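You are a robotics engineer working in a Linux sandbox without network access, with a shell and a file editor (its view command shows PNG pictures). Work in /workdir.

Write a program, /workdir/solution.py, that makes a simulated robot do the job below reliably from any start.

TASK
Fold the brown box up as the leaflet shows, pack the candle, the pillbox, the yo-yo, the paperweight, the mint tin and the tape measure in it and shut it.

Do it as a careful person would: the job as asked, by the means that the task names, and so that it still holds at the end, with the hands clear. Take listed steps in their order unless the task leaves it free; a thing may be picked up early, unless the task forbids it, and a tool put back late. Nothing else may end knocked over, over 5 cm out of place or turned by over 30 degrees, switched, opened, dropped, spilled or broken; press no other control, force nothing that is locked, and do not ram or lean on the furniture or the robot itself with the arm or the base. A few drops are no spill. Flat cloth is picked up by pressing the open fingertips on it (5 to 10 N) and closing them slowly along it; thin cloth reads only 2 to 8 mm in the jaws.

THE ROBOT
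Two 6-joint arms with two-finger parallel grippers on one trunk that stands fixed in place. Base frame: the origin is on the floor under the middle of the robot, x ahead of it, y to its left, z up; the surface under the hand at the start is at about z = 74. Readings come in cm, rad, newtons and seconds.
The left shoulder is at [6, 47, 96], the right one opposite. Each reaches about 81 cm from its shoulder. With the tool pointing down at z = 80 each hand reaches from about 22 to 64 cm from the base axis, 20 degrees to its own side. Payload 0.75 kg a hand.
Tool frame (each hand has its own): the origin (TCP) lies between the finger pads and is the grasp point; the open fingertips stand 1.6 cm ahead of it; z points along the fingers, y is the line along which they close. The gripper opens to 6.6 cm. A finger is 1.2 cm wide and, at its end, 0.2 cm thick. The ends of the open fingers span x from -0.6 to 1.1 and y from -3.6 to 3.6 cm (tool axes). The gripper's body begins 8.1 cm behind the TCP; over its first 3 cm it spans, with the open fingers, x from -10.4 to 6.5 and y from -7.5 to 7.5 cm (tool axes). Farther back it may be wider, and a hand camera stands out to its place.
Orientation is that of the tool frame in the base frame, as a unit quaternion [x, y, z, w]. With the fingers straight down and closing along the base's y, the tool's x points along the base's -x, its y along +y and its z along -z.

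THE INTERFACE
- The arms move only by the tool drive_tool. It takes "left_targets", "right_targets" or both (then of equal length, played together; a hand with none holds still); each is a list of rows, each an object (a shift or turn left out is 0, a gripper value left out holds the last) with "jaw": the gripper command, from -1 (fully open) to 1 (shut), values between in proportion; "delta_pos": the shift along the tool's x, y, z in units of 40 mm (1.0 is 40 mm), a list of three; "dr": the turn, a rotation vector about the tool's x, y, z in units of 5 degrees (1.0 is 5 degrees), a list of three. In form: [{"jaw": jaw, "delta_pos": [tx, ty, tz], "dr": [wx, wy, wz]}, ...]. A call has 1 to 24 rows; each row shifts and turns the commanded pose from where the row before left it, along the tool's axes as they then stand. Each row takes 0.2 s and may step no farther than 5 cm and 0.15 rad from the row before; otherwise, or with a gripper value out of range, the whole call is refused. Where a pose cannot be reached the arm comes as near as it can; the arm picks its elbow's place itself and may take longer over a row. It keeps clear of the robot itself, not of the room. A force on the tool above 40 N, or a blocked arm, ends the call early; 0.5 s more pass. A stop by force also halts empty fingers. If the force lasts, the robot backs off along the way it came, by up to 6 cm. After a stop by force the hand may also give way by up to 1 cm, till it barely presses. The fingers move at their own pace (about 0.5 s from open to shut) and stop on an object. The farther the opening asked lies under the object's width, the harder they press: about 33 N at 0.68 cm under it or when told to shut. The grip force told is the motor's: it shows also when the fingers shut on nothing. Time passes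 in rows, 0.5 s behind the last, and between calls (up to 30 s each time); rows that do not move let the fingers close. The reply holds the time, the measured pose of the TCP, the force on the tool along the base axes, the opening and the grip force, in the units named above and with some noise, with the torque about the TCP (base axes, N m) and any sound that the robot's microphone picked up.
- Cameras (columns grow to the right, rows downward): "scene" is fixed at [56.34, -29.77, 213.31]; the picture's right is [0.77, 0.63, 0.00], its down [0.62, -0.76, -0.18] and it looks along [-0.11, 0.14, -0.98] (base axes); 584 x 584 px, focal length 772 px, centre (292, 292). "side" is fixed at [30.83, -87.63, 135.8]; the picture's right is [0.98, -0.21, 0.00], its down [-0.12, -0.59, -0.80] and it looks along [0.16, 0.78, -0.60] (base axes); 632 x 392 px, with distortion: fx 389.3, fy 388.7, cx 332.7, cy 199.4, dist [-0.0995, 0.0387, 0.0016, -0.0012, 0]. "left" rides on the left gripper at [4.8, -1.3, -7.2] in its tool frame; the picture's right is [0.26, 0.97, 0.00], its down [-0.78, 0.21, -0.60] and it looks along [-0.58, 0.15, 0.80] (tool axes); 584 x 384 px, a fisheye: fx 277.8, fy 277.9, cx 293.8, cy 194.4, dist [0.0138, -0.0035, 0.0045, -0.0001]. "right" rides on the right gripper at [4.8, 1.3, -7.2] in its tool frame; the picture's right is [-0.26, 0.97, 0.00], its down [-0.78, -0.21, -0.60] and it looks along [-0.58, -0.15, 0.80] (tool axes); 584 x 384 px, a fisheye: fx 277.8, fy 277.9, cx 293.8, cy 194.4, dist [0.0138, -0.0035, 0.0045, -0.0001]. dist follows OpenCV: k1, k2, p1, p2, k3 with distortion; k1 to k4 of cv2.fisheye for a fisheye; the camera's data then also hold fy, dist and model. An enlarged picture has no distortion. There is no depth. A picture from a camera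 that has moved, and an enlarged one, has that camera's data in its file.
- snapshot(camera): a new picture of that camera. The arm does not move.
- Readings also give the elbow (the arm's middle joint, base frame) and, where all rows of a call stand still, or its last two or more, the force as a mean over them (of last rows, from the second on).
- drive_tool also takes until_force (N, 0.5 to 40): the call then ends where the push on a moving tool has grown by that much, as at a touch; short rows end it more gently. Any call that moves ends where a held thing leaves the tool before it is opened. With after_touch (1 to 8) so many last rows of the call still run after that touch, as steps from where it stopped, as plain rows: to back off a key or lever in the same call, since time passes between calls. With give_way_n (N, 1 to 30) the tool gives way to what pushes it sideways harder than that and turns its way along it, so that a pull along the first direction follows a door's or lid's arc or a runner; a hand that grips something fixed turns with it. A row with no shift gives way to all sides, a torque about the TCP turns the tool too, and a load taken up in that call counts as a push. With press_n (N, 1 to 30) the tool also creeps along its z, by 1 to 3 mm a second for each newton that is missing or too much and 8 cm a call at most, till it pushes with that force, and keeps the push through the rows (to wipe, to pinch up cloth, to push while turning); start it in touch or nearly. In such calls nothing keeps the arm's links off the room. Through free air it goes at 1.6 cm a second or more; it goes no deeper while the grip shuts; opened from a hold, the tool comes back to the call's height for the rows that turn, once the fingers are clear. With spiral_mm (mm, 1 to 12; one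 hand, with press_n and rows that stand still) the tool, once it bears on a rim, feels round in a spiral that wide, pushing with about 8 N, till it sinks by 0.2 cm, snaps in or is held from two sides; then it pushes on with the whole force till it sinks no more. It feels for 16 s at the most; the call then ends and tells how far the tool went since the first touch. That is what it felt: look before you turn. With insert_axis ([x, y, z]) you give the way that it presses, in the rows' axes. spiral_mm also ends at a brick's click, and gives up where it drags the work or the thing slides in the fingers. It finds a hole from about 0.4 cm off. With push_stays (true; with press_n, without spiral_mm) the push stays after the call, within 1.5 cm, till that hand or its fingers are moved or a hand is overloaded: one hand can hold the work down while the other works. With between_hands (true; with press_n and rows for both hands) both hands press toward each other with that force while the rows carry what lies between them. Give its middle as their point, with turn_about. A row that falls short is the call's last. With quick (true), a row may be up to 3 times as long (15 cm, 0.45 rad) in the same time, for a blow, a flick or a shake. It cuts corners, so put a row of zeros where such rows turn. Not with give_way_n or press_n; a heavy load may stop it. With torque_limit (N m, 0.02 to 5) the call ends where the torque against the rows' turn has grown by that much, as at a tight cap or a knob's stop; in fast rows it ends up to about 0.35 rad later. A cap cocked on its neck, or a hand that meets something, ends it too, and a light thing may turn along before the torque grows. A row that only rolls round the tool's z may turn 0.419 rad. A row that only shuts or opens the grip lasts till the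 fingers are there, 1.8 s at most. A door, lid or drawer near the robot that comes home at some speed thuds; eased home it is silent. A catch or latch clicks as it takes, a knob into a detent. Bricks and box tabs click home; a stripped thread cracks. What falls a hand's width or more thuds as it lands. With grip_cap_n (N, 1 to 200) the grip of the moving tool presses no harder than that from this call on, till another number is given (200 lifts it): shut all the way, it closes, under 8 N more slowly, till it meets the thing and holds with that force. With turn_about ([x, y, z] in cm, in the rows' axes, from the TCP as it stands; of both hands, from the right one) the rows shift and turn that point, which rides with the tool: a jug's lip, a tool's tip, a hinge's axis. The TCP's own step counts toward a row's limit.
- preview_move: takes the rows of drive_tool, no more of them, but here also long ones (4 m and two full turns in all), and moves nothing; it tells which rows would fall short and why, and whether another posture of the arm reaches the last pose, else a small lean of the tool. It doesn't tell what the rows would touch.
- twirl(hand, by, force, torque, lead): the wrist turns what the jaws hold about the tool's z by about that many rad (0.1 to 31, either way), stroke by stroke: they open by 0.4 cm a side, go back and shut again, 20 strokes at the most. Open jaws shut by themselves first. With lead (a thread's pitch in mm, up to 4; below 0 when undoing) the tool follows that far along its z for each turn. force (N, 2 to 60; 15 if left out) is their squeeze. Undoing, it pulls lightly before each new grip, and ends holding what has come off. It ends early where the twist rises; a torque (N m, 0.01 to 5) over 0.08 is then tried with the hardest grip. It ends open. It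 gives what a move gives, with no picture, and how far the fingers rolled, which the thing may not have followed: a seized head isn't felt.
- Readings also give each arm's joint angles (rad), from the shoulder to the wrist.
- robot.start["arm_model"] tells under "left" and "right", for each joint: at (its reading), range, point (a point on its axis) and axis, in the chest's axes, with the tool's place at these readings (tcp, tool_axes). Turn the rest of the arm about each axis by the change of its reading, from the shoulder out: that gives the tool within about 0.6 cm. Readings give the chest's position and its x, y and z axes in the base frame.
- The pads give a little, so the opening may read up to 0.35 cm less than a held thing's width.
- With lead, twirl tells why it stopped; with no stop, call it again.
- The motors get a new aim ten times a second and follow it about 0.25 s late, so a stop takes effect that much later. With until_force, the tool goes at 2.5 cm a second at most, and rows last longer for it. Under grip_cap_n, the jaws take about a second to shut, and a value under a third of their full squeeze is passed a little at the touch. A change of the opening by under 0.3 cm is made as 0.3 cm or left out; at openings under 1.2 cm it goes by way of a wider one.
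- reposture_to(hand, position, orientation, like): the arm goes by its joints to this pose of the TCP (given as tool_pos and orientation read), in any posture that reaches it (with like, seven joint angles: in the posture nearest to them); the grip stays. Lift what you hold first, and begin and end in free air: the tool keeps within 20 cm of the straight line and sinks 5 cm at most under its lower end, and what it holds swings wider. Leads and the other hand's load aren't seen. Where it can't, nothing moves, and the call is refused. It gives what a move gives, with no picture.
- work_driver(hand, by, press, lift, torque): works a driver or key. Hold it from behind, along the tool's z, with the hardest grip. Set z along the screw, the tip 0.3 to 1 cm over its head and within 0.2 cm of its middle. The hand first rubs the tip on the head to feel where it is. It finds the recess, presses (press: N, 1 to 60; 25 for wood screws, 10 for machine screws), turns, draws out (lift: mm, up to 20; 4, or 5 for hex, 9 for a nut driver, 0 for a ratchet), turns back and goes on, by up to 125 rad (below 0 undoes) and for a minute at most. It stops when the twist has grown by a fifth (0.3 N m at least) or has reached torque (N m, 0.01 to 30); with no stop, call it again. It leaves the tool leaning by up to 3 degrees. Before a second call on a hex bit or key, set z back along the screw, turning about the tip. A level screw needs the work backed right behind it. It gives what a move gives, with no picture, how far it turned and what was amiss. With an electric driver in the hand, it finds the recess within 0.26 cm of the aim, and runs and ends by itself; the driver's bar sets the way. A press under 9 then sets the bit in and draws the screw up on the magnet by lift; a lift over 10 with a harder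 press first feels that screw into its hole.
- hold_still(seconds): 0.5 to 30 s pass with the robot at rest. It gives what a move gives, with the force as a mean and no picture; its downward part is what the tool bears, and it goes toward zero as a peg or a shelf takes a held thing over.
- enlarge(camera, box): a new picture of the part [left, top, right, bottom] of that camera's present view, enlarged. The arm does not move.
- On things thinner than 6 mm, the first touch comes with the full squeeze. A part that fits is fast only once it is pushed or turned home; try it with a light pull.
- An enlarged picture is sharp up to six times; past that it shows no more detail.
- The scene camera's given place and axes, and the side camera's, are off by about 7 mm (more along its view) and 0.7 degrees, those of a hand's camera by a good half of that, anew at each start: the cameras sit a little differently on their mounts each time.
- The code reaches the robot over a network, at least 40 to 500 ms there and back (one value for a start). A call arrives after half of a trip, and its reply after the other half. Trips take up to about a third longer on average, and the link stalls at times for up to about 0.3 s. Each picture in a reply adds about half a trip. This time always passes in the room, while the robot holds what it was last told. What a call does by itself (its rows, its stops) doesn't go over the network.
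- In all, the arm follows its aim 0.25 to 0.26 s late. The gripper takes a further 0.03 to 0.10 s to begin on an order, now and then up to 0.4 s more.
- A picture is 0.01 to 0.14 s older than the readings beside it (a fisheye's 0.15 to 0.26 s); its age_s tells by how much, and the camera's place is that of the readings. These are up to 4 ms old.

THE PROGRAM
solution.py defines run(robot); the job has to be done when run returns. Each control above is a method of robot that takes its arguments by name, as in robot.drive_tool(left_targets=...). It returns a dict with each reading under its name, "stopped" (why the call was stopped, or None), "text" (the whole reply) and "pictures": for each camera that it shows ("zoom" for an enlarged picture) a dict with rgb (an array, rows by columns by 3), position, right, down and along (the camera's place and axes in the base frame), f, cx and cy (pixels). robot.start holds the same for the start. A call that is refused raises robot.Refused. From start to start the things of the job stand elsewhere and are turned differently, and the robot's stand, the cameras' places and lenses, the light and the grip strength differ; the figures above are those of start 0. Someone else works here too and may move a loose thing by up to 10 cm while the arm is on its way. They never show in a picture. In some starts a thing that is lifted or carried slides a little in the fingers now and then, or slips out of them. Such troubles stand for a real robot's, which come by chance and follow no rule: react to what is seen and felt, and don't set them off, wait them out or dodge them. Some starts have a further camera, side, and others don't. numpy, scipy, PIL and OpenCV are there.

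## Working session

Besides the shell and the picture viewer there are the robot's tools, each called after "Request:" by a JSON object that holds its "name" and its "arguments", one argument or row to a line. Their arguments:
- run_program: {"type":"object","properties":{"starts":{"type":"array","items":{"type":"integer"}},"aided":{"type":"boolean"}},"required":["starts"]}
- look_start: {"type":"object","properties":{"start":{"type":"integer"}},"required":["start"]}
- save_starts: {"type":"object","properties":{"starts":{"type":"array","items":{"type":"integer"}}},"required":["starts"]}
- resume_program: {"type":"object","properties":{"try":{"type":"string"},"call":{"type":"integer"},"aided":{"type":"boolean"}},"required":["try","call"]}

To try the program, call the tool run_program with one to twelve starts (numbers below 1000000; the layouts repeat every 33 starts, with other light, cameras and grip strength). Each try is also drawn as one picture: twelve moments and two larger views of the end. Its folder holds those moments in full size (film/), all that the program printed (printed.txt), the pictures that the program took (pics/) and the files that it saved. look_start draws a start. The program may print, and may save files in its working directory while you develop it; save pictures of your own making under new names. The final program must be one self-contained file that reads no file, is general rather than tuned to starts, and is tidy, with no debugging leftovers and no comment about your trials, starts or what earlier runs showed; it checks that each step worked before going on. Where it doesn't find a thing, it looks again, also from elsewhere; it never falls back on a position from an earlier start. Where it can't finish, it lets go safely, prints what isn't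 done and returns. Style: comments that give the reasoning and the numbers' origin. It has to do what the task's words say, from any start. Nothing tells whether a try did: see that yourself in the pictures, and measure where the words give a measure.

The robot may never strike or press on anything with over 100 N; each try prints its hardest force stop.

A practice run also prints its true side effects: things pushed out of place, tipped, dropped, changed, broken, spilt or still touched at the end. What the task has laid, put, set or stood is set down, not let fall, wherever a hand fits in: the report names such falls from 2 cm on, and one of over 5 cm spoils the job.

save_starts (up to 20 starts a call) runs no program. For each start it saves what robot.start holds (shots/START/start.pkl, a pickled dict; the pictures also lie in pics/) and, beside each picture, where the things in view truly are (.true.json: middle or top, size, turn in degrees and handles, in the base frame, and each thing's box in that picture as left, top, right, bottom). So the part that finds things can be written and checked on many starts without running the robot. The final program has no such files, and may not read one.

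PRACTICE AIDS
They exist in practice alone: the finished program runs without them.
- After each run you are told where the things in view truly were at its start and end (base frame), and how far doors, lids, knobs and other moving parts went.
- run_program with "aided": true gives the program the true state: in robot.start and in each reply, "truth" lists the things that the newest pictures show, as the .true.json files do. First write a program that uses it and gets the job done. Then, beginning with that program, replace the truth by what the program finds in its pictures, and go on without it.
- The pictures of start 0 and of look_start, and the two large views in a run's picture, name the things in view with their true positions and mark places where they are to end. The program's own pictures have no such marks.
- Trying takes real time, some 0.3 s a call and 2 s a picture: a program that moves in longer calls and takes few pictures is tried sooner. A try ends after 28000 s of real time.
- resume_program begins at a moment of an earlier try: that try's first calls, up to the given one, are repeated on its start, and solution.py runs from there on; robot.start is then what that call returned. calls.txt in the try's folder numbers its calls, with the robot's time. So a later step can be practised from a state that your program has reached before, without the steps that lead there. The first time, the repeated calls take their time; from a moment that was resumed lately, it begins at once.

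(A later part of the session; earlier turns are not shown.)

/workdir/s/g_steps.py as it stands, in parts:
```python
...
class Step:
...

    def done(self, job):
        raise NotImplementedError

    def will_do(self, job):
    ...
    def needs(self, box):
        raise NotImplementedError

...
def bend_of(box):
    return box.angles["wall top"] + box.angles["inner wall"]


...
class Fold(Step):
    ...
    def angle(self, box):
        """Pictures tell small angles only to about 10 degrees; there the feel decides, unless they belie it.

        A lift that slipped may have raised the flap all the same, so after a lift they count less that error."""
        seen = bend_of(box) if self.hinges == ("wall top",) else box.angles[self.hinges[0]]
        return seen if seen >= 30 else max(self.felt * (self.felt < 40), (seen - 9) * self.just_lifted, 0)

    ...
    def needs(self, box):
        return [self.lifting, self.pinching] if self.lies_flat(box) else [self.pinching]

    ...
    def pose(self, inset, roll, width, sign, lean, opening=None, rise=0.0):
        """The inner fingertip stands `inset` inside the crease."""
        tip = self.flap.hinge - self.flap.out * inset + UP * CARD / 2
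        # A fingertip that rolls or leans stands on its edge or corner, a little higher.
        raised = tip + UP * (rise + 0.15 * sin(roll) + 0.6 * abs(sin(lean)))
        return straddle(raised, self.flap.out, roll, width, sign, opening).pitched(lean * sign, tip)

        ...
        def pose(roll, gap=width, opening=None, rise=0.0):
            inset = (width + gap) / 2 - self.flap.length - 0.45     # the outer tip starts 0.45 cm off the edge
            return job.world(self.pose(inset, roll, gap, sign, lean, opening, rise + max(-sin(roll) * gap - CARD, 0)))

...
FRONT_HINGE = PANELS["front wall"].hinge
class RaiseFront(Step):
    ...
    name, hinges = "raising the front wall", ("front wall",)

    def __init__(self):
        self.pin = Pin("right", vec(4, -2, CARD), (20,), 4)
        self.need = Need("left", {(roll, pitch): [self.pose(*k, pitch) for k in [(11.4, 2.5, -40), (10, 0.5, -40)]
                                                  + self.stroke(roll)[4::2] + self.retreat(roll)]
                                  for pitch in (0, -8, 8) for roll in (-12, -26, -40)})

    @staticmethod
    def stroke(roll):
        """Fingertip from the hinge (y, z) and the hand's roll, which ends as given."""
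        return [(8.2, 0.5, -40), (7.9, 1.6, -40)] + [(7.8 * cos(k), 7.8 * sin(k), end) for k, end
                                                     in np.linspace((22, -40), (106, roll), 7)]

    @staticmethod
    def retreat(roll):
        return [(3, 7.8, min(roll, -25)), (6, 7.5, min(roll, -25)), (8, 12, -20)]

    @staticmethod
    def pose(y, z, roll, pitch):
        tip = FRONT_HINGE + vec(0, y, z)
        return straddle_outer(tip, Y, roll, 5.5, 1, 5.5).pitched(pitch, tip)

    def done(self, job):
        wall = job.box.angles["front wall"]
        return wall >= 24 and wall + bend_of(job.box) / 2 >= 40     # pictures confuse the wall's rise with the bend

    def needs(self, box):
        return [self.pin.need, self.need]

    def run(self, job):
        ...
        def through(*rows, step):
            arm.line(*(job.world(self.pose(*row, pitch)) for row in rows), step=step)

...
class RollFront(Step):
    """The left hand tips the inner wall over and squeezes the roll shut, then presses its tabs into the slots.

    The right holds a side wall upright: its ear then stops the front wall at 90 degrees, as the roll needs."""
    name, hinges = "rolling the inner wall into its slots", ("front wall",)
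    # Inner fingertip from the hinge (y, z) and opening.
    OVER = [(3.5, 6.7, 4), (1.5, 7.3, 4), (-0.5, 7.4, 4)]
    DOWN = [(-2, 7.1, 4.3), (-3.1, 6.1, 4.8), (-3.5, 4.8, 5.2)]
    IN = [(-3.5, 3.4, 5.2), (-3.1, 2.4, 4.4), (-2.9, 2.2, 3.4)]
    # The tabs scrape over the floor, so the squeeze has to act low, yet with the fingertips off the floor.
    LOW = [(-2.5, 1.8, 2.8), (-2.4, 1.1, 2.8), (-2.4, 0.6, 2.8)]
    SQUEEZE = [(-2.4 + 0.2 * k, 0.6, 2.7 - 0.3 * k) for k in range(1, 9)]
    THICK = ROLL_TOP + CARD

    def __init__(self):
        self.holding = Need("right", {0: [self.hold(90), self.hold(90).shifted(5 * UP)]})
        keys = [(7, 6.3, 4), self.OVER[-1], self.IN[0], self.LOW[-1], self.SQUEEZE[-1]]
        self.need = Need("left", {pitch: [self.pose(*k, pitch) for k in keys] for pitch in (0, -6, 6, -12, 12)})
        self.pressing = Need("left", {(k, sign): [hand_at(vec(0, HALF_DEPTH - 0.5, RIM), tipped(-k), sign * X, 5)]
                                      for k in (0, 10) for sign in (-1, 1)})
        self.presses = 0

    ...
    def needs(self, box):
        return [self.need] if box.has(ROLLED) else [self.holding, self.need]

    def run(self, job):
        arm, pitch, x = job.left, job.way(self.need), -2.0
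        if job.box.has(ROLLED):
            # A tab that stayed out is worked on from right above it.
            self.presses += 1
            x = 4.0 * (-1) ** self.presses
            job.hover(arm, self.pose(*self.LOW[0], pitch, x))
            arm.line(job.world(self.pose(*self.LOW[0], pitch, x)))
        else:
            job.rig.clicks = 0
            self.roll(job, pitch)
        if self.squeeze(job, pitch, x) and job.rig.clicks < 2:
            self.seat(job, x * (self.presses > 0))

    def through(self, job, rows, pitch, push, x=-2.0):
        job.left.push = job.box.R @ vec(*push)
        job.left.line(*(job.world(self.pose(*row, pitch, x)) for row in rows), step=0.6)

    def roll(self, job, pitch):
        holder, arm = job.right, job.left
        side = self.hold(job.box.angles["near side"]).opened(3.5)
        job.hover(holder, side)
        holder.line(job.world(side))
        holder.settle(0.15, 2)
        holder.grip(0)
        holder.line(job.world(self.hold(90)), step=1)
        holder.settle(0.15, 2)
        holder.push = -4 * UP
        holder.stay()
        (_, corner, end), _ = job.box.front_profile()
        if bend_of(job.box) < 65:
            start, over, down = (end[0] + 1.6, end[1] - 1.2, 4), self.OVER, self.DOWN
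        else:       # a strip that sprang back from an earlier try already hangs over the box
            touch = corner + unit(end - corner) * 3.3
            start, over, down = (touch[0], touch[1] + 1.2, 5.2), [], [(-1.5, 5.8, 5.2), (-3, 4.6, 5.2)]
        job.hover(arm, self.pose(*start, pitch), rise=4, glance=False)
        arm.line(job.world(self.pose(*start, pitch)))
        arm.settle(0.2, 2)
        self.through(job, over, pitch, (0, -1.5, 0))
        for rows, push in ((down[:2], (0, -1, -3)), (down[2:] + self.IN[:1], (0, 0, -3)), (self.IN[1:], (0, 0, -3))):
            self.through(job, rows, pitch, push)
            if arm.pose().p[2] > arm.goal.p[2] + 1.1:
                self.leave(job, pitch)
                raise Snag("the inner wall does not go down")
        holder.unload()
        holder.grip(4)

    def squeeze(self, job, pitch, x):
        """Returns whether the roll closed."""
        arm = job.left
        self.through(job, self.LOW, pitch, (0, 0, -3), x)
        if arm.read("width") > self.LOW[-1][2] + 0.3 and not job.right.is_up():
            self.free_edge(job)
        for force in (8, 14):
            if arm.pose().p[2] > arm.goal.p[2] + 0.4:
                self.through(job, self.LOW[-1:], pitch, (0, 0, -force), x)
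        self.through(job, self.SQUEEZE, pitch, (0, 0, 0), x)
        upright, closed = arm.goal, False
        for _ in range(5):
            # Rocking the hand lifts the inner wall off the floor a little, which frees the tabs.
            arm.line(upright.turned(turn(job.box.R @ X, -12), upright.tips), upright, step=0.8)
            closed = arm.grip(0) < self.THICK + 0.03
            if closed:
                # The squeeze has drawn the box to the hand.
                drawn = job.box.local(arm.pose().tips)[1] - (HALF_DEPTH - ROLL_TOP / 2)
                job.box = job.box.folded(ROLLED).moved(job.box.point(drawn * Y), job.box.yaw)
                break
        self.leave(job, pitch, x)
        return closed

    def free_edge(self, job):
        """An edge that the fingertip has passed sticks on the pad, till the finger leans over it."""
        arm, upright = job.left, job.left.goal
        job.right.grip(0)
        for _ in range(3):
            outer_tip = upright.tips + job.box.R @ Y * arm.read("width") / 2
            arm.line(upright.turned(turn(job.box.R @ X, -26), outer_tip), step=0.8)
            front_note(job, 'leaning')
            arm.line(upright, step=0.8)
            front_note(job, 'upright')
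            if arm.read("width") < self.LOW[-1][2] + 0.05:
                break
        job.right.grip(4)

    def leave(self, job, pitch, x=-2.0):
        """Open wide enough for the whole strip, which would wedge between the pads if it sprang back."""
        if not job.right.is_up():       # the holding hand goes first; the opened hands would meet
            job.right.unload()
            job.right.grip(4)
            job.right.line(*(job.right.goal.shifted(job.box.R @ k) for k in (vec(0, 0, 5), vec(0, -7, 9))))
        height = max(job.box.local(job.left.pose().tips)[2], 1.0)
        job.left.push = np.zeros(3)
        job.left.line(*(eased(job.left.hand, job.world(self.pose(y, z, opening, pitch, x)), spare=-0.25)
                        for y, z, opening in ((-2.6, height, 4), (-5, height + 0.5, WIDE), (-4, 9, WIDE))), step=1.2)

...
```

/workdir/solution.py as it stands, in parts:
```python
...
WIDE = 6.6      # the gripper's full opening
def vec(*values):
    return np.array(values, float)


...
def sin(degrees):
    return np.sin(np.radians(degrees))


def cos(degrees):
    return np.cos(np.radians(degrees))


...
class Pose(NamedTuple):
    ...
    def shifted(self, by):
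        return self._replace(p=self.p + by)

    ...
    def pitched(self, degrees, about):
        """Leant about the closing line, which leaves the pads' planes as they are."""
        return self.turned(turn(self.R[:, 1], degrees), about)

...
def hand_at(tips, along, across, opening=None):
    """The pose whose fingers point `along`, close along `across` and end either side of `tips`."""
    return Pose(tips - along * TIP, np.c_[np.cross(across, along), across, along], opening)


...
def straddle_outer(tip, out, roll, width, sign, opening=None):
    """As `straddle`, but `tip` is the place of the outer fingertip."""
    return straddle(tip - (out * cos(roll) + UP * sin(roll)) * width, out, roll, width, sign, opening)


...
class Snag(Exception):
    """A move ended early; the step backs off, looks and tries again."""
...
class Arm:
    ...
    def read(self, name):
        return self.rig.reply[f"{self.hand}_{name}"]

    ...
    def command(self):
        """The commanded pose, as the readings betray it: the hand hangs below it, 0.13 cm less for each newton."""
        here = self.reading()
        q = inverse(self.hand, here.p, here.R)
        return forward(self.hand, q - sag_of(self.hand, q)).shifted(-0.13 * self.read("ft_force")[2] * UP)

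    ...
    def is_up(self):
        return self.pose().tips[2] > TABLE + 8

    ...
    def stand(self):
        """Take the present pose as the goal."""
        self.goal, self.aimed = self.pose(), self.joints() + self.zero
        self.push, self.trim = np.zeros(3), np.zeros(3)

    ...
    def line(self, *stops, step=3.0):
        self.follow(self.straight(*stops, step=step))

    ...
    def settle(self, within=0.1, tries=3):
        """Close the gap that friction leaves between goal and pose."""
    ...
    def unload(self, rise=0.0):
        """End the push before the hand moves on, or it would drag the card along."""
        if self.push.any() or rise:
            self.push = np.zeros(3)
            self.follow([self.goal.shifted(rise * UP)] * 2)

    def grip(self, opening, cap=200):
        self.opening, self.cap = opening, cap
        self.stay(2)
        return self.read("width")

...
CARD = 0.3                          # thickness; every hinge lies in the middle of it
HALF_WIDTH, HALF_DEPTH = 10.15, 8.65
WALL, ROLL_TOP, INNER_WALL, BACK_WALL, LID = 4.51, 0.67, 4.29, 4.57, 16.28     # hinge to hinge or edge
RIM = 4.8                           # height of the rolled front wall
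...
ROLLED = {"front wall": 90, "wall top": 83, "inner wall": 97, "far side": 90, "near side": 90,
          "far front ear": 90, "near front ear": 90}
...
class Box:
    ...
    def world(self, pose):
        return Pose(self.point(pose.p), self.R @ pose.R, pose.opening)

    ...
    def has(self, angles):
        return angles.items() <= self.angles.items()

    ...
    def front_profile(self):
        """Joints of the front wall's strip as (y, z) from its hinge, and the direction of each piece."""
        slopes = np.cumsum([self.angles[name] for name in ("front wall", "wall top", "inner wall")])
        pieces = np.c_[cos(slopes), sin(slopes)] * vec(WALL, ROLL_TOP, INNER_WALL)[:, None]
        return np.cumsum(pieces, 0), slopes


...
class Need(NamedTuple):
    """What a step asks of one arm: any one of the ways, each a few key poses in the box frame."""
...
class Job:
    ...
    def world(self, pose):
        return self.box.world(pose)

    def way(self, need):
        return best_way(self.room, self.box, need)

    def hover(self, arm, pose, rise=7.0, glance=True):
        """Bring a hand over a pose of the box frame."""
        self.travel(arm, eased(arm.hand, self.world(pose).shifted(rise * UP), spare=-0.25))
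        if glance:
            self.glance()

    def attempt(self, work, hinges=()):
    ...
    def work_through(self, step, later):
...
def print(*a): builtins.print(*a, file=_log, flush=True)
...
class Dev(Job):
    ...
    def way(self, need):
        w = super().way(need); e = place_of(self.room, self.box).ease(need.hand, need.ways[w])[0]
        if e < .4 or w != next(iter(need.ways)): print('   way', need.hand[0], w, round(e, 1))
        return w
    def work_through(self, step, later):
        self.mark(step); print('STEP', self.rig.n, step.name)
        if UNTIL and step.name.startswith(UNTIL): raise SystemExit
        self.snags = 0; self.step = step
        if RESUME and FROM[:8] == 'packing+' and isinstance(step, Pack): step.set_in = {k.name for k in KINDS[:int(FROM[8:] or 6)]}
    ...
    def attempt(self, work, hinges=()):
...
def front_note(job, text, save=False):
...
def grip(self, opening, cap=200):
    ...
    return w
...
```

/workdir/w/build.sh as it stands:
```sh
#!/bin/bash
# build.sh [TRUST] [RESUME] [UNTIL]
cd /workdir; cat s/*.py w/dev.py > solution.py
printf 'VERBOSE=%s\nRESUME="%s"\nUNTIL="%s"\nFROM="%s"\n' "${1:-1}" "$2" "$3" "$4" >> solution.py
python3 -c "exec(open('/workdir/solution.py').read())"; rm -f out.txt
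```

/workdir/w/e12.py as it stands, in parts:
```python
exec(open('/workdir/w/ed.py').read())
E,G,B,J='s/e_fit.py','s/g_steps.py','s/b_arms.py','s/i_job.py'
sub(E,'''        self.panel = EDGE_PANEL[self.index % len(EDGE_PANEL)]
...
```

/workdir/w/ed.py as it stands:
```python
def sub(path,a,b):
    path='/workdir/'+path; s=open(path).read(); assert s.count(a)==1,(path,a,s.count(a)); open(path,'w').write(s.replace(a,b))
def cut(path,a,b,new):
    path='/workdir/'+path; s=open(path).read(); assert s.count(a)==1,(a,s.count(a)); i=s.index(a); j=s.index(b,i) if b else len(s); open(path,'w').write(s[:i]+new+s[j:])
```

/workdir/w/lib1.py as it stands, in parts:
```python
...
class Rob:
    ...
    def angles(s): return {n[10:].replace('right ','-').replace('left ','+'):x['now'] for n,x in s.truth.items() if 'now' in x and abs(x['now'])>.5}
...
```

```bash
cd /workdir; python3 - <<'E'
exec(open('/workdir/w/ed.py').read())
import re
p='s/g_steps.py'; s=open(p).read()
a=s.index('    def free_edge'); b=s.index('    def leave(self, job, pitch, x=-2.0):')
s=s[:a]+s[b:]
s=s.replace('''        if arm.read("width") > self.LOW[-1][2] + 0.3 and not job.right.is_up():
            self.free_edge(job)
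''','')
a=s.index('        (_, corner, end), _ = job.box.front_profile()\n        if bend_of'); b=s.index('    def squeeze(self, job, pitch, x):')
s=s[:a]+'''        if self.hangs_over(job.box):
            self.gather(job, *job.way(self.gathering))
        else:
            y, z = job.box.front_profile()[0][2]
            start = self.pose(y + 1.6, z - 1.2, 4, pitch)
            job.hover(arm, start, rise=4, glance=False)
            arm.line(job.world(start))
            arm.settle(0.2, 2)
            self.through(job, self.OVER, pitch, (0, -1.5, 0))
            self.fold_down(job, self.DOWN[:2], pitch, (0, -1, -3))
            self.fold_down(job, self.DOWN[2:], pitch)
        # The jaws may start late. They get a move of their own, since a fingertip that goes low with them
        # still open passes the inner wall's edge, which then sticks on the pad.
        self.fold_down(job, self.IN, pitch)
        self.fold_down(job, self.LOW[:1], pitch)
        holder.unload()
        holder.grip(4)

    def gather(self, job, roll, pitch):
        """Swing up a strip that hangs over the box with the outer finger, and roll the inner one onto it."""
        start = min(job.box.angles["front wall"], 60) - 12
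        poses = [self.gatherer(k, roll, WIDE, pitch) for k in np.linspace(start, 90, 8)]
        job.hover(job.left, poses[0].shifted(1.5 * Y), glance=False)
        job.left.line(job.world(poses[0].shifted(1.5 * Y)))
        job.left.settle(0.2, 2)
        job.left.line(*map(job.world, poses), step=0.6)
        job.left.settle(0.2, 2)
        front_note(job, 'raised')
        job.left.line(*(job.world(self.gatherer(90, *k, pitch)) for k in ((roll, 4.4), (-20, 3.9), (0, 3.7))), step=0.6)
        front_note(job, 'gathered')

    def fold_down(self, job, rows, pitch, push=(0, 0, -3)):
        self.through(job, rows, pitch, push)
        if job.left.pose().p[2] > job.left.goal.p[2] + 1.1:
            self.leave(job, pitch)
            raise Snag("the inner wall does not go down")

'''+s[b:]
s=s.replace('''    DOWN = [(-2, 7.1, 4.3), (-3.1, 6.1, 4.8), (-3.5, 4.8, 5.2)]
    IN = [(-3.5, 3.4, 5.2), (-3.1, 2.4, 4.4), (-2.9, 2.2, 3.4)]''','''    DOWN = [(-2, 7.1, 4.3), (-3.1, 6.1, 4.8), (-3.5, 4.8, 5.2), (-3.5, 3.4, 5.2)]
    IN = [(-3.1, 2.4, 4.4), (-2.9, 2.2, 3.4)]''')
s=s.replace("self.OVER[-1], self.IN[0], self.LOW[-1]","self.OVER[-1], self.DOWN[-1], self.LOW[-1]")
s=s.replace('''        self.pressing = Need("left", {(k, sign): [hand_at(vec(0, HALF_DEPTH - 0.5, RIM)''','''        self.gathering = Need("left", {(roll, pitch): [self.gatherer(k, roll, WIDE, pitch) for k in (15, 90)]
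                                       for roll in (-40, -32) for pitch in (0, -8, 8)})
        self.pressing = Need("left", {(k, sign): [hand_at(vec(0, HALF_DEPTH - 0.5, RIM)''')
s=s.replace('''    def done(self, job):
        return job.box.has(ROLLED) and job.rig.clicks >= 2
''','''    @staticmethod
    def gatherer(wall, roll, opening, pitch):
        """The outer fingertip reaches 1 cm under the front wall's top corner, with the wall at this angle."""
        wall, pad = max(wall, 15), max(wall, 90 + roll)
        tip = FRONT_HINGE + (WALL + 0.1) * vec(0, cos(wall), sin(wall)) - vec(2, cos(pad) - 0.3, sin(pad) - 0.1)
        return straddle_outer(tip, Y, roll, opening, 1, opening).pitched(pitch, tip)

    @staticmethod
    def hangs_over(box):
        """Whether the strip has sprung back from an earlier try."""
        return bend_of(box) >= 65

    def done(self, job):
        return job.box.has(ROLLED) and job.rig.clicks >= 2
''')
s=s.replace('''        return [self.need] if box.has(ROLLED) else [self.holding, self.need]
''','''        return [self.need] if box.has(ROLLED) else [self.holding, self.need] + [self.gathering] * self.hangs_over(box)
''')
s=s.replace('''            closed = arm.grip(0) < self.THICK + 0.03
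''','''            closed = 2 * CARD < arm.grip(0) < self.THICK + 0.03
''')
open(p,'w').write(s)
E
cat > w/x1.py <<'E'
def run(robot):
    try:
        job = Dev(robot); job.rig.n = 526; job.step = st = job.steps[0]; job.rig.truth = {x['name']: x for x in robot.start.get('truth', [])}
        for arm in job.rig.arms: arm.sent = arm.command(); arm.stand()
        job.right.opening, job.left.opening = 4, 2.8
        job.attempt(lambda: st.squeeze(job, -12, -2.0), st.hinges); front_note(job, 'sprung')
        job.work_through(st, job.steps[1:3])
    except Exception: print(traceback.format_exc()[-900:])
E
w/build.sh 3 "090_start24/state_508.pkl" "folding the far wing" ""; cat w/x1.py >> solution.py; sed -n '/^def read_box/,$p' s/e_fit.py; sed -n '/^def shapes_of/,/^def place_box/p' s/e_fit.py
```

```text
def read_box(scene, slant, box, hinges):
    """The box's place and folds, starting from what they were; `hinges` may have changed a lot.

    From above, a flap that lies flat looks like one that is raised by 25 degrees; the hand camera's slanting
    view tells them apart."""
    def cameras():
        return scene, fit_edges(slant, box, (6, 4, 3), camera_play=(0.25, 0.5)).camera

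    if "back wall" in hinges and box.angles["lid"] > 4:
        # A lid that was pushed over is shut or has sprung back; the two are so unlike that each is placed by
        # itself. A sprung lid stands so high that a few degrees shift it far, so only the tray tells the place.
        tray = place_box(scene, box.folded(SPRUNG), sorted(set(range(len(NAMES))) - set(carried_by("back wall")))).box
        box = likeliest([scene], shapes_of(tray, "back wall") + [place_box(scene, box.folded(SHUT)).box], "floor")
    else:
        box = place_box(scene, box).box
    # A rolled wall shows few lines of its own, yet one that has sprung open outscores it by more than this.
    lead = 20 * ("front wall" in hinges and box.has(ROLLED))
    for _ in range(2 * bool(hinges)):       # a wrong shape is misplaced, and a misplaced box is misread
        for hinge in hinges:
            box = likeliest(cameras(), shapes_of(box, hinge), hinge, lead)
        box = fit_edges(scene, box, (9, 6, 4, 3), box_play=(1, 2)).box
    if "back wall" in hinges and box.angles["lid"] > 60:
        for _ in range(2):      # the slanting view is set anew by the first choice
            box = likeliest(cameras(), [box] + [box.folded({**TUCKED, "lid": k}) for k in range(76, 93, 4)], "floor")
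    both = cameras()
    for changes in ((0, 4, -4, 8, -8, 12, -12), (0, 1.5, -1.5)):    # a crease's friction lets it rest so far apart
        for hinge in box.loose_hinges():
            box = likeliest(both, [box.folded({hinge: box.angles[hinge] + k}) for k in changes], hinge)
    return fit_edges(scene, box, (3, 2, 2), box_play=(0.5, 1))


# --------------------------------------------------------------------------------------------- calibration

class Sighting(NamedTuple):
    """A hand camera's pose as the readings give it, and as found from the blank's outline."""
    hand: str
    q: np.ndarray
    given: Pose
    found: Pose
    weight: np.ndarray


def true_camera(hand, q, given, zero, mount):
    read, true = forward(hand, q), forward(hand, q + zero)
    return Pose(true.p + true.R @ (read.R.T @ (given.p - read.p) + mount[:3]),
                true.R @ spin(mount[3:]) @ read.R.T @ given.R)


def sighting_of(hand, q, given, fit):
    # The gears' backlash adds about 0.06 cm and 0.004 rad to what the picture leaves open.
    covariance = np.linalg.inv(fit.certainty) + np.diag([0.06 ** 2] * 3 + [0.004 ** 2] * 3)
    return Sighting(hand, q, given, Pose(fit.camera.p, fit.camera.R), np.linalg.cholesky(np.linalg.inv(covariance)).T)


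def calibrate(arms, sightings, pivot):
    """Find the joints' zero errors and the cameras' mounts that explain the sightings.

    The blank's place is known from the scene camera only, so all that was found from it may be off by a shift
    and a turn on the table; the function that puts this right is returned."""
    # How far each may be off: arm joints, wrist joints, the mount's place and turn; then that shift and turn.
    play = np.r_[np.tile(np.repeat([0.015, 0.04, 0.6, 0.01], 3), 2), 2, 2, 2]
    first = {arm.hand: 12 * k for k, arm in enumerate(arms)}

    def put_right(pose, x):
        return pose.turned(turn(UP, x[26]), pivot).shifted(vec(*x[24:26], 0))

    def errors(scaled):
        x, gaps = scaled * play, [scaled]
        for seen in sightings:
            model = true_camera(seen.hand, seen.q, seen.given, *x[first[seen.hand]:][:12].reshape(2, 6))
            found = put_right(seen.found, x)
            gaps.append(seen.weight @ np.r_[model.p - found.p, rotation_vector(model.R @ found.R.T)])
        return np.concatenate(gaps)

    guess = np.r_[np.ravel([(arm.zero, arm.mount) for arm in arms]), 0, 0, 0]
    best = least_squares(errors, guess / play, loss="soft_l1", f_scale=2, ftol=1e-3).x * play
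    for arm in arms:
        arm.zero, arm.mount = best[first[arm.hand]:][:12].reshape(2, 6)
        arm.stand()
    return lambda pose: put_right(pose, best)
def shapes_of(box, hinge):
    """The shapes to choose from when a hinge may stand anywhere."""
    if hinge == "front wall":
        # The strip bends at its top crease first, and at the inner one when that is square. Unless it is
        # rolled round the ears, it springs well back from upright.
        return [box.folded({hinge: wall, "wall top": min(bend, 88), "inner wall": max(bend - 88, 0)})
                for wall in range(0, 73, 6) for bend in range(0, 133, 12)] + [box.folded(ROLLED)]
    if hinge == "back wall":
        # Both creases spring back by half unless the tuck holds them; one that is unbroken stays flat.
        sprung = [(wall, lid) for wall in range(0, 55, 3) for lid in range(0, 49, 6) if lid < wall + 10]
        held = [(wall, lid) for wall in (84, 87, 90) for lid in range(66, 94, 6)]
        return [box.folded({hinge: wall, "lid": lid}) for wall, lid in sprung + held if box.angles["lid"] > 4 or not lid]
    # A crease that was bent well never lies flat again. An ear may stand outward, having been pressed on the
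    # flat card while its side wall was bent over.
    least = -36 if hinge.endswith(" ear") and box.angles[hinge] < 20 else max(0.5 * box.angles[hinge] - 14, 0)
    return [box.folded({hinge: angle}) for angle in range(-36, 112, 3) if angle >= least]


def place_box(scene, box, panels=None):
```

Request:
{"name": "resume_program", "arguments": {
  "try": "090_start24",
  "call": 526,
  "aided": true
}}

```text
start 24: the program ran to its end; ended at 1244 s after 187 calls; force stops 0; side effects: none; picture: runs/094_start24/film.png
truly, at the start (base frame, cm): brown box middle [43.9, -7.4, 74.1], turned -171.0 degrees; candle middle [68.0, 20.6, 76.2], turned 90.0 degrees; brown box inside top [44.0, -7.6, 74.3], turned -171.0 degrees; pillbox middle [68.0, 29.6, 75.8], turned 90.0 degrees; yo-yo middle [59.0, 20.6, 76.2], turned 90.0 degrees; paperweight middle [59.0, 29.6, 75.9], turned 90.0 degrees; mint tin middle [50.0, 20.6, 75.7], turned 90.0 degrees; tape measure middle [50.3, 29.6, 75.7], turned 90.0 degrees; brown box right side middle [31.7, -9.5, 74.1], turned to 0.0 degrees (shut 90.0, open 0.0); brown box right front ear middle [29.9, 1.6, 74.1], turned to -0.0 degrees (shut 90.0, open 0.0); brown box front wall middle [42.2, 3.3, 74.1], turned to -0.0 degrees (shut 90.0, open 0.0); brown box right back ear middle [33.5, -20.2, 74.1], turned to 0.0 degrees (shut 90.0, open 0.0); brown box wall top middle [41.7, 5.9, 74.1], turned to -0.0 degrees (shut 90.0, open 0.0); brown box back wall middle [45.7, -18.2, 74.1], turned to -0.0 degrees (shut 90.0, open 0.0); brown box inner wall middle [41.3, 8.4, 74.1], turned to 0.0 degrees (shut 90.0, open 0.0); blue kit board middle [59.0, 25.1, 74.4], turned 90.0 degrees
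truly, at the end (base frame, cm): brown box middle [41.5, -13.8, 74.2], turned -174.0 degrees; candle middle [68.0, 20.6, 76.2], turned 90.0 degrees; brown box inside top [41.5, -14.0, 74.3], turned -174.0 degrees; pillbox middle [68.0, 29.6, 75.8], turned 90.0 degrees; yo-yo middle [59.0, 20.6, 76.2], turned 90.0 degrees; paperweight middle [59.0, 29.6, 75.9], turned 90.0 degrees; mint tin middle [50.0, 20.6, 75.7], turned 90.0 degrees; tape measure middle [50.3, 29.6, 75.7], turned 90.0 degrees; brown box right lid wing middle [32.3, -36.5, 74.2], turned to 0.7 degrees (shut 90.0, open 0.0); brown box lid middle [43.7, -35.0, 74.1], turned to -0.0 degrees (shut 90.0, open 0.0); brown box lid flap middle [44.7, -44.9, 74.2], turned to 0.4 degrees (shut 90.0, open 0.0); brown box right back ear middle [34.3, -24.1, 76.6], turned to 62.2 degrees (shut 90.0, open 0.0); brown box back wall middle [42.6, -24.7, 74.1], turned to -0.0 degrees (shut 90.0, open 0.0); brown box left lid wing middle [55.1, -34.1, 74.2], turned to 0.1 degrees (shut 90.0, open 0.0); brown box left back ear middle [50.7, -22.4, 76.7], turned to 62.8 degrees (shut 90.0, open 0.0); brown box right side middle [31.1, -14.9, 76.4], turned to 83.2 degrees (shut 90.0, open 0.0)
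truly, parts that move: brown box right side turns from 90 (shut) to 0 (open) degrees: 0 at the start, 0 to 90.7 on the way, 83.2 at the end; brown box right front ear turns from 90 (shut) to 0 (open) degrees: -0 at the start, -0 to 89.4 on the way, 81.7 at the end; brown box front wall turns from 90 (shut) to 0 (open) degrees: -0 at the start, -0 to 86.6 on the way, 50.6 at the end; brown box right back ear turns from 90 (shut) to 0 (open) degrees: 0 at the start, 0 to 62.3 on the way, 62.2 at the end; brown box wall top turns from 90 (shut) to 0 (open) degrees: -0 at the start, -0 to 84 on the way, 49.5 at the end; brown box back wall turns from 90 (shut) to 0 (open) degrees: -0 at the start, -2 to 1.7 on the way, -0 at the end; brown box inner wall turns from 90 (shut) to 0 (open) degrees: 0 at the start, 0 to 91.8 on the way, 49.3 at the end; brown box left side turns from 90 (shut) to 0 (open) degrees: 90 at the start, 80.6 to 90 on the way, 80.6 at the end
```

```bash
cd /workdir; cat runs/094_start24/out.txt | cut -c1-150; tail -45 runs/094_start24/trace.txt | cut -c1-130
```

```text
     thru -2.4,0.6 F86 T79 I63 B-2 fs90 ns90 nfe89 nbe62 w 3.38 19.6 tips [-2.19  7.79  0.7 ] box [0.13 0.83 0.4 ]
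     thru -0.8,0.6 F86 T72 I72 B-2 fs90 ns90 nfe89 nbe62 w 3.25 21.5 tips [-2.17  8.23  0.69] box [0.2  1.23 0.5 ]
     grip F86 T65 I81 B2 fs90 ns90 nfe89 nbe62 w 3.1 23.0 tips [-1.9   8.24  0.96] box [0.49 1.35 0.4 ]
     grip F86 T63 I84 B2 fs90 ns90 nfe89 nbe62 w 3.02 20.9 tips [-1.85  8.24  0.97] box [0.6  1.26 0.4 ]
     grip F86 T61 I87 B1 fs90 ns90 nfe89 nbe62 w 2.98 19.7 tips [-1.9   8.27  0.94] box [0.6  1.26 0.4 ]
     grip F86 T59 I89 B2 fs90 ns90 nfe89 nbe62 w 2.95 23.9 tips [-1.91  8.23  0.97] box [0.6  1.26 0.4 ]
     grip F86 T58 I92 B2 fs90 ns90 nfe89 nbe62 w 2.88 22.7 tips [-1.9   8.28  0.94] box [0.6  1.26 0.4 ]
  look 553 t955 [ 41.2 -11.2] -3 err [-0.2  0.5 -0.7] F60 T86/56 I8 fs82 ffe81 fbe58/63 ns84 nfe80 nbe56/62
     sprung T56 B0 L-0 K0 fbe63 fw0 nbe62 nw1 w 6.55 0.1 tips [-13.69  34.26  17.6 ] box [ 0.2  -0.47  0.2 ]
STEP 554 rolling the inner wall into its slots
   way l -12 1.6
     raised F71 T52 I50 B0 ffe86 ns90 nfe88 nbe62 w 6.6 0.6 tips [-1.6   6.62  5.87] box [ 0.51 -0.55  0.1 ]
Stopped (a pose is out of the left arm's reach); looking again.
  look 585 t1008 [ 41.1 -13.6] -1 err [-0.2  0.4 -0.1] F58 T88/52 I0 ffe93 fbe62/63 nfe94 nbe56/62
  carry to [ 41. -11.] 0.0
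  look 598 t1040 [ 40.9 -10.9] 0 err [-0.3  0.3 -0.8] T90/52 ffe89 fbe59/63 nfe80 nbe56/62
   way l -6 0.6
     raised F73 T50 I50 B0 ffe89 ns90 nfe88 nbe62 w 6.6 0.8 tips [-1.63  6.6   5.92] box [ 0.4  -0.42  0.1 ]
Stopped (a pose is out of the left arm's reach); looking again.
  look 631 t1089 [ 40.6 -13.6] 2 err [-0.3 -0.1  0. ] F52 I8 ffe84 nfe91 nbe60/62
  carry to [ 41. -11.] 4.0
  look 644 t1122 [ 40.9 -10.9] 4 err [-0.3 -0.  -0.6] T84/50 ffe92 nfe100 nbe58/62
   way l -12 1.8
     raised F76 T50 I49 B0 ffe92 ns90 nfe89 nbe62 w 6.6 1.2 tips [-1.45  6.62  5.87] box [ 0.47 -0.3   0.1 ]
Stopped (a pose is out of the left arm's reach); looking again.
  look 672 t1166 [ 41.1 -13.7] 6 err [-0.3  0.1 -0.6] F54 T88 I0 ffe81 nfe88
  carry to [ 41. -11.] 4.0
  look 685 t1199 [ 41.  -11.1] 4 err [-0.3  0.   0. ] T90/50 ffe90 nfe98 nbe58/62
   way l -12 1.6
     raised F75 T50 I49 B0 ffe90 ns90 nfe89 nbe62 w 6.6 0.5 tips [-1.55  6.68  5.85] box [ 0.53 -0.35  0.1 ]
Stopped (a pose is out of the left arm's reach); looking again.
  look 713 t1244 [ 41.2 -13.7] 6 err [-0.3  0.1 -0.3] F54 ffe84 nfe88 nbe58/62
Traceback (most recent call last):
  File "solution.py", line 2894, in run
    job.work_through(st, job.steps[1:3])
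    ~~~~~~~~~~~~~~~~^^^^^^^^^^^^^^^^^^^^
  File "solution.py", line 2844, in work_through
    super().work_through(step, later)
    ~~~~~~~~~~~~~~~~~~~~^^^^^^^^^^^^^
  File "solution.py", line 2703, in work_through
    raise Unfinished(f"{step.name} does not take")
<run_path>.Unfinished: rolling the inner wall into its slots does not take

660 1148 r 2  [-10.07  -4.09   2.17] e [-0.14 -0.26 -0.29] F [ 6.  6. -7.] p0 w0.0/0.2 f24.0 r [-0.5  0.4  0.3] box [ 0.3 -0.5] 0 
661 1149 r 2  [-10.07  -4.09   2.17] e [-0.2  -0.23 -0.29] F [ 7.  9. -6.] p0 w1.7/1.7 f0.0 r [-0.2  0.6  0.2] box [-0.2 -2.7] 0 5
662 1150 r 2  [-10.05  -4.08   5.17] e [ 0.08 -0.11 -0.34] F [ 0.  0. -7.] p0 w1.7/1.7 f0.0 r [-0.1  0.1  0.3] box [ 0.3 -2.8] 0 5
663 1151 r 3  [-10.05  -4.08  12.17] e [ 0.01 -0.07 -0.28] F [ 0.  1. -7.] p0 w1.7/1.7 f0.1 r [0.1 0.2 0.2] box [ 0.3 -2.8] 0 51.7
664 1152 l 2  [-2.97  5.81  7.04] e [-0.13  0.07 -0.56] F [ 10. -14. -10.] p0 w6.6/6.55 f0.0 r [-0.1  0.3  0.2] box [ 0.3 -2.9] 0 
665 1153 l 2  [-2.97  5.81  7.04] e [-0.14  0.08 -0.55] F [  9. -12.  -8.] p0 w6.6/6.55 f0.0 r [-0.1  0.3  0.2] box [ 0.3 -2.9] 0 
666 1154 l 2  [-2.97  7.73  9.34] e [-0.03  0.16 -0.54] F [ 9. -9. -7.] p0 w6.6/6.55 f0.0 r [0.2 0.2 0.2] box [ 0.3 -2.9] 0 50.6 w
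667 1156 l 3  [-2.97  7.73 16.34] e [-0.14  0.11 -0.59] F [ 0. -1. -9.] p0 w6.6/6.55 f0.1 r [0.2 0.5 0.1] box [ 0.3 -2.9] 0 50.6 w
668 1160 l 20 Q [-8.21 34.21 18.3 ] e [-0.05 -0.03 -0.35] F [ 8. -7. -3.] p0 w6.6/6.55 f0.1 r [0.2 0.  0.1] box [ 0.3 -2.9] 0 50.6
669 1162 l 2 Q [-8.91 35.39 18.  ] e [-0.2   0.05 -0.34] F [ 9. -7. -3.] p0 w6.6/6.55 f0.0 r [ 0.1 -0.1 -0.1] box [ 0.3 -2.9] 0 50
670 1166 r 18 Q [ -5.12 -27.21  18.  ] e [-0.2   0.13 -0.3 ] F [10. -0. -2.] p0 w6.6/6.55 f0.1 r [-0.1  0.2  0.2] box [ 0.3 -2.9] 
673 1178 r 20 Q [  7.9  -11.71  15.3 ] e [-0.15  0.14 -0.3 ] F [-12.  -6.  -0.] p0 w3.0/3.05 f0.0 r [-0.1  0.2  0.3] box [ 0.3 -0.
674 1182 r 15 Q [10.58 -0.    9.61] e [-0.22  0.11 -0.67] F [-8. -6.  2.] p0 w3.0/3.05 f0.1 r [-0.2  0.4  0.2] box [ 0.3 -0.1] 0 5
676 1184 r 5  [10.58 -0.    2.61] e [-0.25  0.03 -0.45] F [-2. -0.  4.] p0 w3.0/3.05 f0.0 r [-0.5  0.4 -0.1] box [ 0.3 -0.1] 0 50.
677 1185 r 2  [10.58 -0.    2.61] e [-0.34  0.08 -0.66] F [12.  9.  7.] p0 w0.0/0.2 f24.3 r [-0.4  0.6  0.1] box [ 0.3 -0. ] 0 49.
678 1186 r 3  [10.32  0.    2.61] e [-0.23  0.1  -0.5 ] F [-17. -14.   3.] p0 w0.0/0.2 f24.2 r [-0.2  0.2  0.4] box [-0.  -0.1] 0 
679 1187 r 1  [10.32  0.    2.61] e [-0.06 -0.11 -0.11] F [-18. -15.   2.] p0 w0.0/0.2 f23.7 r [-0.2  0.6  0.2] box [ 0.2 -0.1] 1 
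680 1189 r 2  [10.32  0.    2.61] e [ 0.05 -0.09  0.04] F [-17. -16.   3.] p0 w3.0/3.0 f0.0 r [-0.4  0.7  0.3] box [ 0.3 -0.1] 0 4
681 1193 r 20 Q [  9.29 -14.03  16.65] e [ 0.1  -0.08 -0.24] F [19.  7. -0.] p0 w6.6/6.6 f0.0 r [-0.4  0.3  0.2] box [ 0.3 -0.1] 0
682 1198 r 20 Q [ -4.16 -26.81  18.17] e [ 0.05 -0.   -0.1 ] F [11. -1. -1.] p0 w6.6/6.6 f0.1 r [-0.2  0.3  0.1] box [ 0.3 -0.1] 0
683 1199 r 2 Q [ -5.03 -27.17  18.  ] e [ 0.05 -0.05 -0.09] F [11. -1. -2.] p0 w6.6/6.6 f0.2 r [-0.3  0.3  0.3] box [ 0.3 -0.1] 0 
686 1206 r 20 Q [-10.4   -4.     8.93] e [-0.08 -0.05 -0.31] F [1. 2. 4.] p0 w3.5/3.5 f0.0 r [0.1 0.2 0.4] box [ 0.3 -0. ] 0 49.7 
688 1208 r 3  [-10.4   -4.     1.93] e [-0.17 -0.06 -0.32] F [-0. -0.  4.] p0 w3.5/3.5 f0.0 r [-0.2  0.2  0.2] box [ 0.3 -0. ] 0 4
689 1209 r 1  [-10.4   -4.     1.93] e [ 0.    0.03 -0.03] F [-1.  1. -9.] p0 w3.5/3.5 f0.0 r [-0.   0.3  0.2] box [ 0.3 -0. ] 0 4
690 1210 r 2  [-10.4   -4.     1.93] e [0.08 0.03 0.04] F [0. 1. 0.] p0 w0.0/0.2 f24.3 r [0.  0.2 0.3] box [ 0.2 -0. ] 0 49.5 way 
691 1212 r 1  [-10.15  -4.     1.95] e [-0.01  0.04  0.06] F [-6. -7.  2.] p0 w0.0/0.2 f24.1 r [-0.2  0.3  0.5] box [ 0.4 -0. ] 0 
692 1212 r 1  [-10.15  -4.     1.95] e [0.05 0.07 0.02] F [-1. -1.  5.] p4 w0.0/0.2 f24.2 r [-0.2  0.2  0.6] box [ 0.4 -0. ] 0 49.
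693 1217 l 20 Q [-2.   10.78 11.6 ] e [-0.24  0.06 -0.5 ] F [-8. 10.  3.] p0 w6.6/6.55 f0.0 r [0.4 0.4 0.3] box [ 0.4 -0. ] 0 49.5
694 1218 l 3  [-2.   10.78  4.6 ] e [-0.34  0.05 -0.4 ] F [ 2. -1.  5.] p0 w6.6/6.55 f0.1 r [ 0.1  0.3 -0.1] box [ 0.4 -0. ] 0 49.
695 1219 l 1  [-2.   10.78  4.6 ] e [ 0.05  0.2  -0.38] F [-2.  0. -6.] p0 w6.6/6.55 f0.0 r [0.4 0.4 0.3] box [ 0.4 -0. ] 0 49.4 w
696 1220 l 1  [-2.   10.78  4.6 ] e [ 0.05  0.03 -0.06] F [-1. -0. -8.] p0 w6.6/6.55 f0.1 r [0.5 0.4 0.3] box [ 0.4 -0. ] 0 49.4 w
697 1223 l 10  [-2.    6.42  5.98] e [ 0.67  0.4  -0.03] F [-10.  14.   3.] p0 w6.6/6.6 f0.9 r [0.3 0.4 0.6] box [ 0.5 -0.3] 0 72.
698 1224 l 1  [-2.    6.42  5.98] e [ 0.56  0.31 -0.1 ] F [ 7. -4. -5.] p0 w6.6/6.6 f0.7 r [0.6 0.1 0.9] box [ 0.5 -0.3] 0 73.8 wa
699 1224 l 1  [-2.    6.42  5.98] e [ 0.45  0.26 -0.14] F [ 14. -11.  -8.] p0 w6.6/6.6 f0.5 r [0.7 0.2 1.1] box [ 0.5 -0.3] 0 74.5
701 1226 r 2  [-9.96 -4.04  2.23] e [-0.08 -0.22 -0.29] F [4. 6. 1.] p0 w0.0/0.2 f24.2 r [-0.3  0.3  0.3] box [ 0.4 -0.4] 0 74.7 w
702 1227 r 2  [-9.96 -4.04  2.23] e [-0.17 -0.2  -0.32] F [ 6.  7. -6.] p0 w1.7/1.7 f0.0 r [-0.2  0.5  0.2] box [-0.  -2.6] 0 53.0
703 1228 r 2  [-9.96 -4.03  5.23] e [-0.07 -0.03 -0.34] F [ 0.  1. -7.] p0 w1.7/1.7 f0.0 r [-0.   0.5  0.3] box [ 0.3 -2.7] 0 52.6
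704 1229 r 3  [-9.96 -4.03 12.23] e [ 0.04 -0.11 -0.31] F [ 1. -0. -6.] p0 w1.7/1.7 f0.0 r [-0.   0.1  0.2] box [ 0.3 -2.7] 0 52.6
705 1230 l 2  [-3.09  5.85  6.95] e [-0.13  0.11 -0.52] F [ 10. -13.  -8.] p0 w6.6/6.55 f0.0 r [0.2 0.5 0.4] box [ 0.3 -2.7] 0 50.
706 1231 l 2  [-3.09  5.85  6.95] e [-0.14  0.11 -0.48] F [ 10. -11.  -8.] p0 w6.6/6.55 f0.0 r [0.2 0.4 0.3] box [ 0.3 -2.7] 0 50.
707 1232 l 1  [-3.07  7.76  9.27] e [ 0.01  0.02 -0.5 ] F [ 10. -12.  -8.] p0 w6.6/6.55 f0.1 r [ 0.  -0.1  0.2] box [ 0.3 -2.7] 0 
708 1234 l 3  [-3.07  7.76 16.27] e [-0.21  0.13 -0.65] F [ 0. -0. -8.] p0 w6.6/6.55 f0.1 r [0.3 0.5 0.1] box [ 0.3 -2.7] 0 50.6 w
709 1238 l 20 Q [-8.54 34.31 18.31] e [-0.18 -0.04 -0.32] F [ 9. -6. -2.] p0 w6.6/6.55 f0.0 r [0.1 0.  0.3] box [ 0.3 -2.7] 0 50.6
710 1239 l 2 Q [-9.25 35.49 18.  ] e [-0.09  0.05 -0.34] F [ 9. -6. -1.] p0 w6.6/6.55 f0.1 r [ 0.2 -0.2  0.2] box [ 0.3 -2.7] 0 50
711 1244 r 18 Q [ -5.07 -27.08  18.  ] e [-0.16  0.09 -0.37] F [10. -0. -2.] p0 w6.6/6.55 f0.0 r [0.  0.4 0.3] box [ 0.3 -2.7] 0 5
```

```bash
cd /workdir; python3 - <<'E'
exec(open('/workdir/w/ed.py').read())
p='s/g_steps.py'
sub(p,'''        self.gathering = Need("left", {(roll, pitch): [self.gatherer(k, roll, WIDE, pitch) for k in (15, 90)]
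                                       for roll in (-40, -32) for pitch in (0, -8, 8)})
''','''        self.gathering = Need("left", {pitch: poses + [self.gatherer(k, -36, WIDE, pitch) for k in (15, 95)]
                                       for pitch, poses in self.need.ways.items()})
''')
sub(p,'''        return [self.need] if box.has(ROLLED) else [self.holding, self.need] + [self.gathering] * self.hangs_over(box)
''','''        if box.has(ROLLED):
            return [self.need]
        return [self.holding, self.gathering if self.hangs_over(box) else self.need]
''')
sub(p,"arm, pitch, x = job.left, job.way(self.need), -2.0","arm, pitch, x = job.left, job.way(self.needs(job.box)[-1]), -2.0")
sub(p,"self.gather(job, *job.way(self.gathering))","self.gather(job, pitch)")
sub(p,"def gather(self, job, roll, pitch):","def gather(self, job, pitch):")
sub(p,"poses = [self.gatherer(k, roll, WIDE, pitch) for k in np.linspace(start, 90, 8)]","poses = [self.gatherer(k, -36, WIDE, pitch) for k in np.linspace(start, 95, 8)]")
sub(p,"self.gatherer(90, *k, pitch)) for k in ((roll, 4.4), (-20, 3.9), (0, 3.7))), step=0.6)","self.gatherer(95, *k, pitch)) for k in ((-36, 4.4), (-20, 3.8), (0, 3.6))), step=0.6)")
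E
w/build.sh 3 "090_start24/state_508.pkl" "folding the far wing" ""; cat w/x1.py >> solution.py; echo "RollFront.tries = 2" >> solution.py
```

```text
(no output)
```

Request:
{"name": "resume_program", "arguments": {
  "try": "090_start24",
  "call": 526,
  "aided": true
}}

```text
start 24: the program ran to its end; ended at 1022 s after 73 calls; force stops 2, the hardest at 40 N; side effects: none; picture: runs/095_start24/film.png
truly, at the start (base frame, cm): brown box middle [43.9, -7.4, 74.1], turned -171.0 degrees; candle middle [68.0, 20.6, 76.2], turned 90.0 degrees; brown box inside top [44.0, -7.6, 74.3], turned -171.0 degrees; pillbox middle [68.0, 29.6, 75.8], turned 90.0 degrees; yo-yo middle [59.0, 20.6, 76.2], turned 90.0 degrees; paperweight middle [59.0, 29.6, 75.9], turned 90.0 degrees; mint tin middle [50.0, 20.6, 75.7], turned 90.0 degrees; tape measure middle [50.3, 29.6, 75.7], turned 90.0 degrees; brown box right side middle [31.7, -9.5, 74.1], turned to 0.0 degrees (shut 90.0, open 0.0); brown box right front ear middle [29.9, 1.6, 74.1], turned to -0.0 degrees (shut 90.0, open 0.0); brown box front wall middle [42.2, 3.3, 74.1], turned to -0.0 degrees (shut 90.0, open 0.0); brown box right back ear middle [33.5, -20.2, 74.1], turned to 0.0 degrees (shut 90.0, open 0.0); brown box wall top middle [41.7, 5.9, 74.1], turned to -0.0 degrees (shut 90.0, open 0.0); brown box back wall middle [45.7, -18.2, 74.1], turned to -0.0 degrees (shut 90.0, open 0.0); brown box inner wall middle [41.3, 8.4, 74.1], turned to 0.0 degrees (shut 90.0, open 0.0); blue kit board middle [59.0, 25.1, 74.4], turned 90.0 degrees
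truly, at the end (base frame, cm): brown box middle [42.0, -11.7, 74.2], turned 177.0 degrees; candle middle [68.0, 20.6, 76.2], turned 90.0 degrees; brown box inside top [42.0, -11.9, 74.3], turned 177.0 degrees; pillbox middle [68.0, 29.6, 75.8], turned 90.0 degrees; yo-yo middle [59.0, 20.6, 76.2], turned 90.0 degrees; paperweight middle [59.0, 29.6, 75.9], turned 90.0 degrees; mint tin middle [50.0, 20.6, 75.7], turned 90.0 degrees; tape measure middle [50.3, 29.6, 75.7], turned 90.0 degrees; brown box right front ear middle [35.0, -3.0, 76.5], turned to 89.6 degrees (shut 90.0, open 0.0); brown box wall top middle [42.3, -3.3, 78.7], turned to 75.7 degrees (shut 90.0, open 0.0); brown box right side middle [31.8, -11.2, 76.4], turned to 88.5 degrees (shut 90.0, open 0.0); brown box front wall middle [42.3, -3.0, 76.4], turned to 89.6 degrees (shut 90.0, open 0.0); brown box inner wall middle [42.3, -3.7, 76.6], turned to 103.1 degrees (shut 90.0, open 0.0); brown box right back ear middle [33.6, -20.8, 76.5], turned to 62.3 degrees (shut 90.0, open 0.0); brown box left front ear middle [49.7, -3.7, 76.5], turned to 89.6 degrees (shut 90.0, open 0.0); brown box back wall middle [41.5, -22.6, 74.2], turned to 0.0 degrees (shut 90.0, open 0.0)
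truly, parts that move: brown box right side turns from 90 (shut) to 0 (open) degrees: 0 at the start, 0 to 90.2 on the way, 88.5 at the end; brown box right front ear turns from 90 (shut) to 0 (open) degrees: -0 at the start, -0 to 89.6 on the way, 89.6 at the end; brown box front wall turns from 90 (shut) to 0 (open) degrees: -0 at the start, -0 to 89.9 on the way, 89.6 at the end; brown box right back ear turns from 90 (shut) to 0 (open) degrees: 0 at the start, 0 to 62.3 on the way, 62.3 at the end; brown box wall top turns from 90 (shut) to 0 (open) degrees: -0 at the start, -0 to 84 on the way, 75.7 at the end; brown box back wall turns from 90 (shut) to 0 (open) degrees: -0 at the start, -1.8 to 1.8 on the way, 0 at the end; brown box inner wall turns from 90 (shut) to 0 (open) degrees: 0 at the start, 0 to 109.1 on the way, 103.1 at the end; brown box left side turns from 90 (shut) to 0 (open) degrees: 90 at the start, 89.8 to 90 on the way, 89.8 at the end
```

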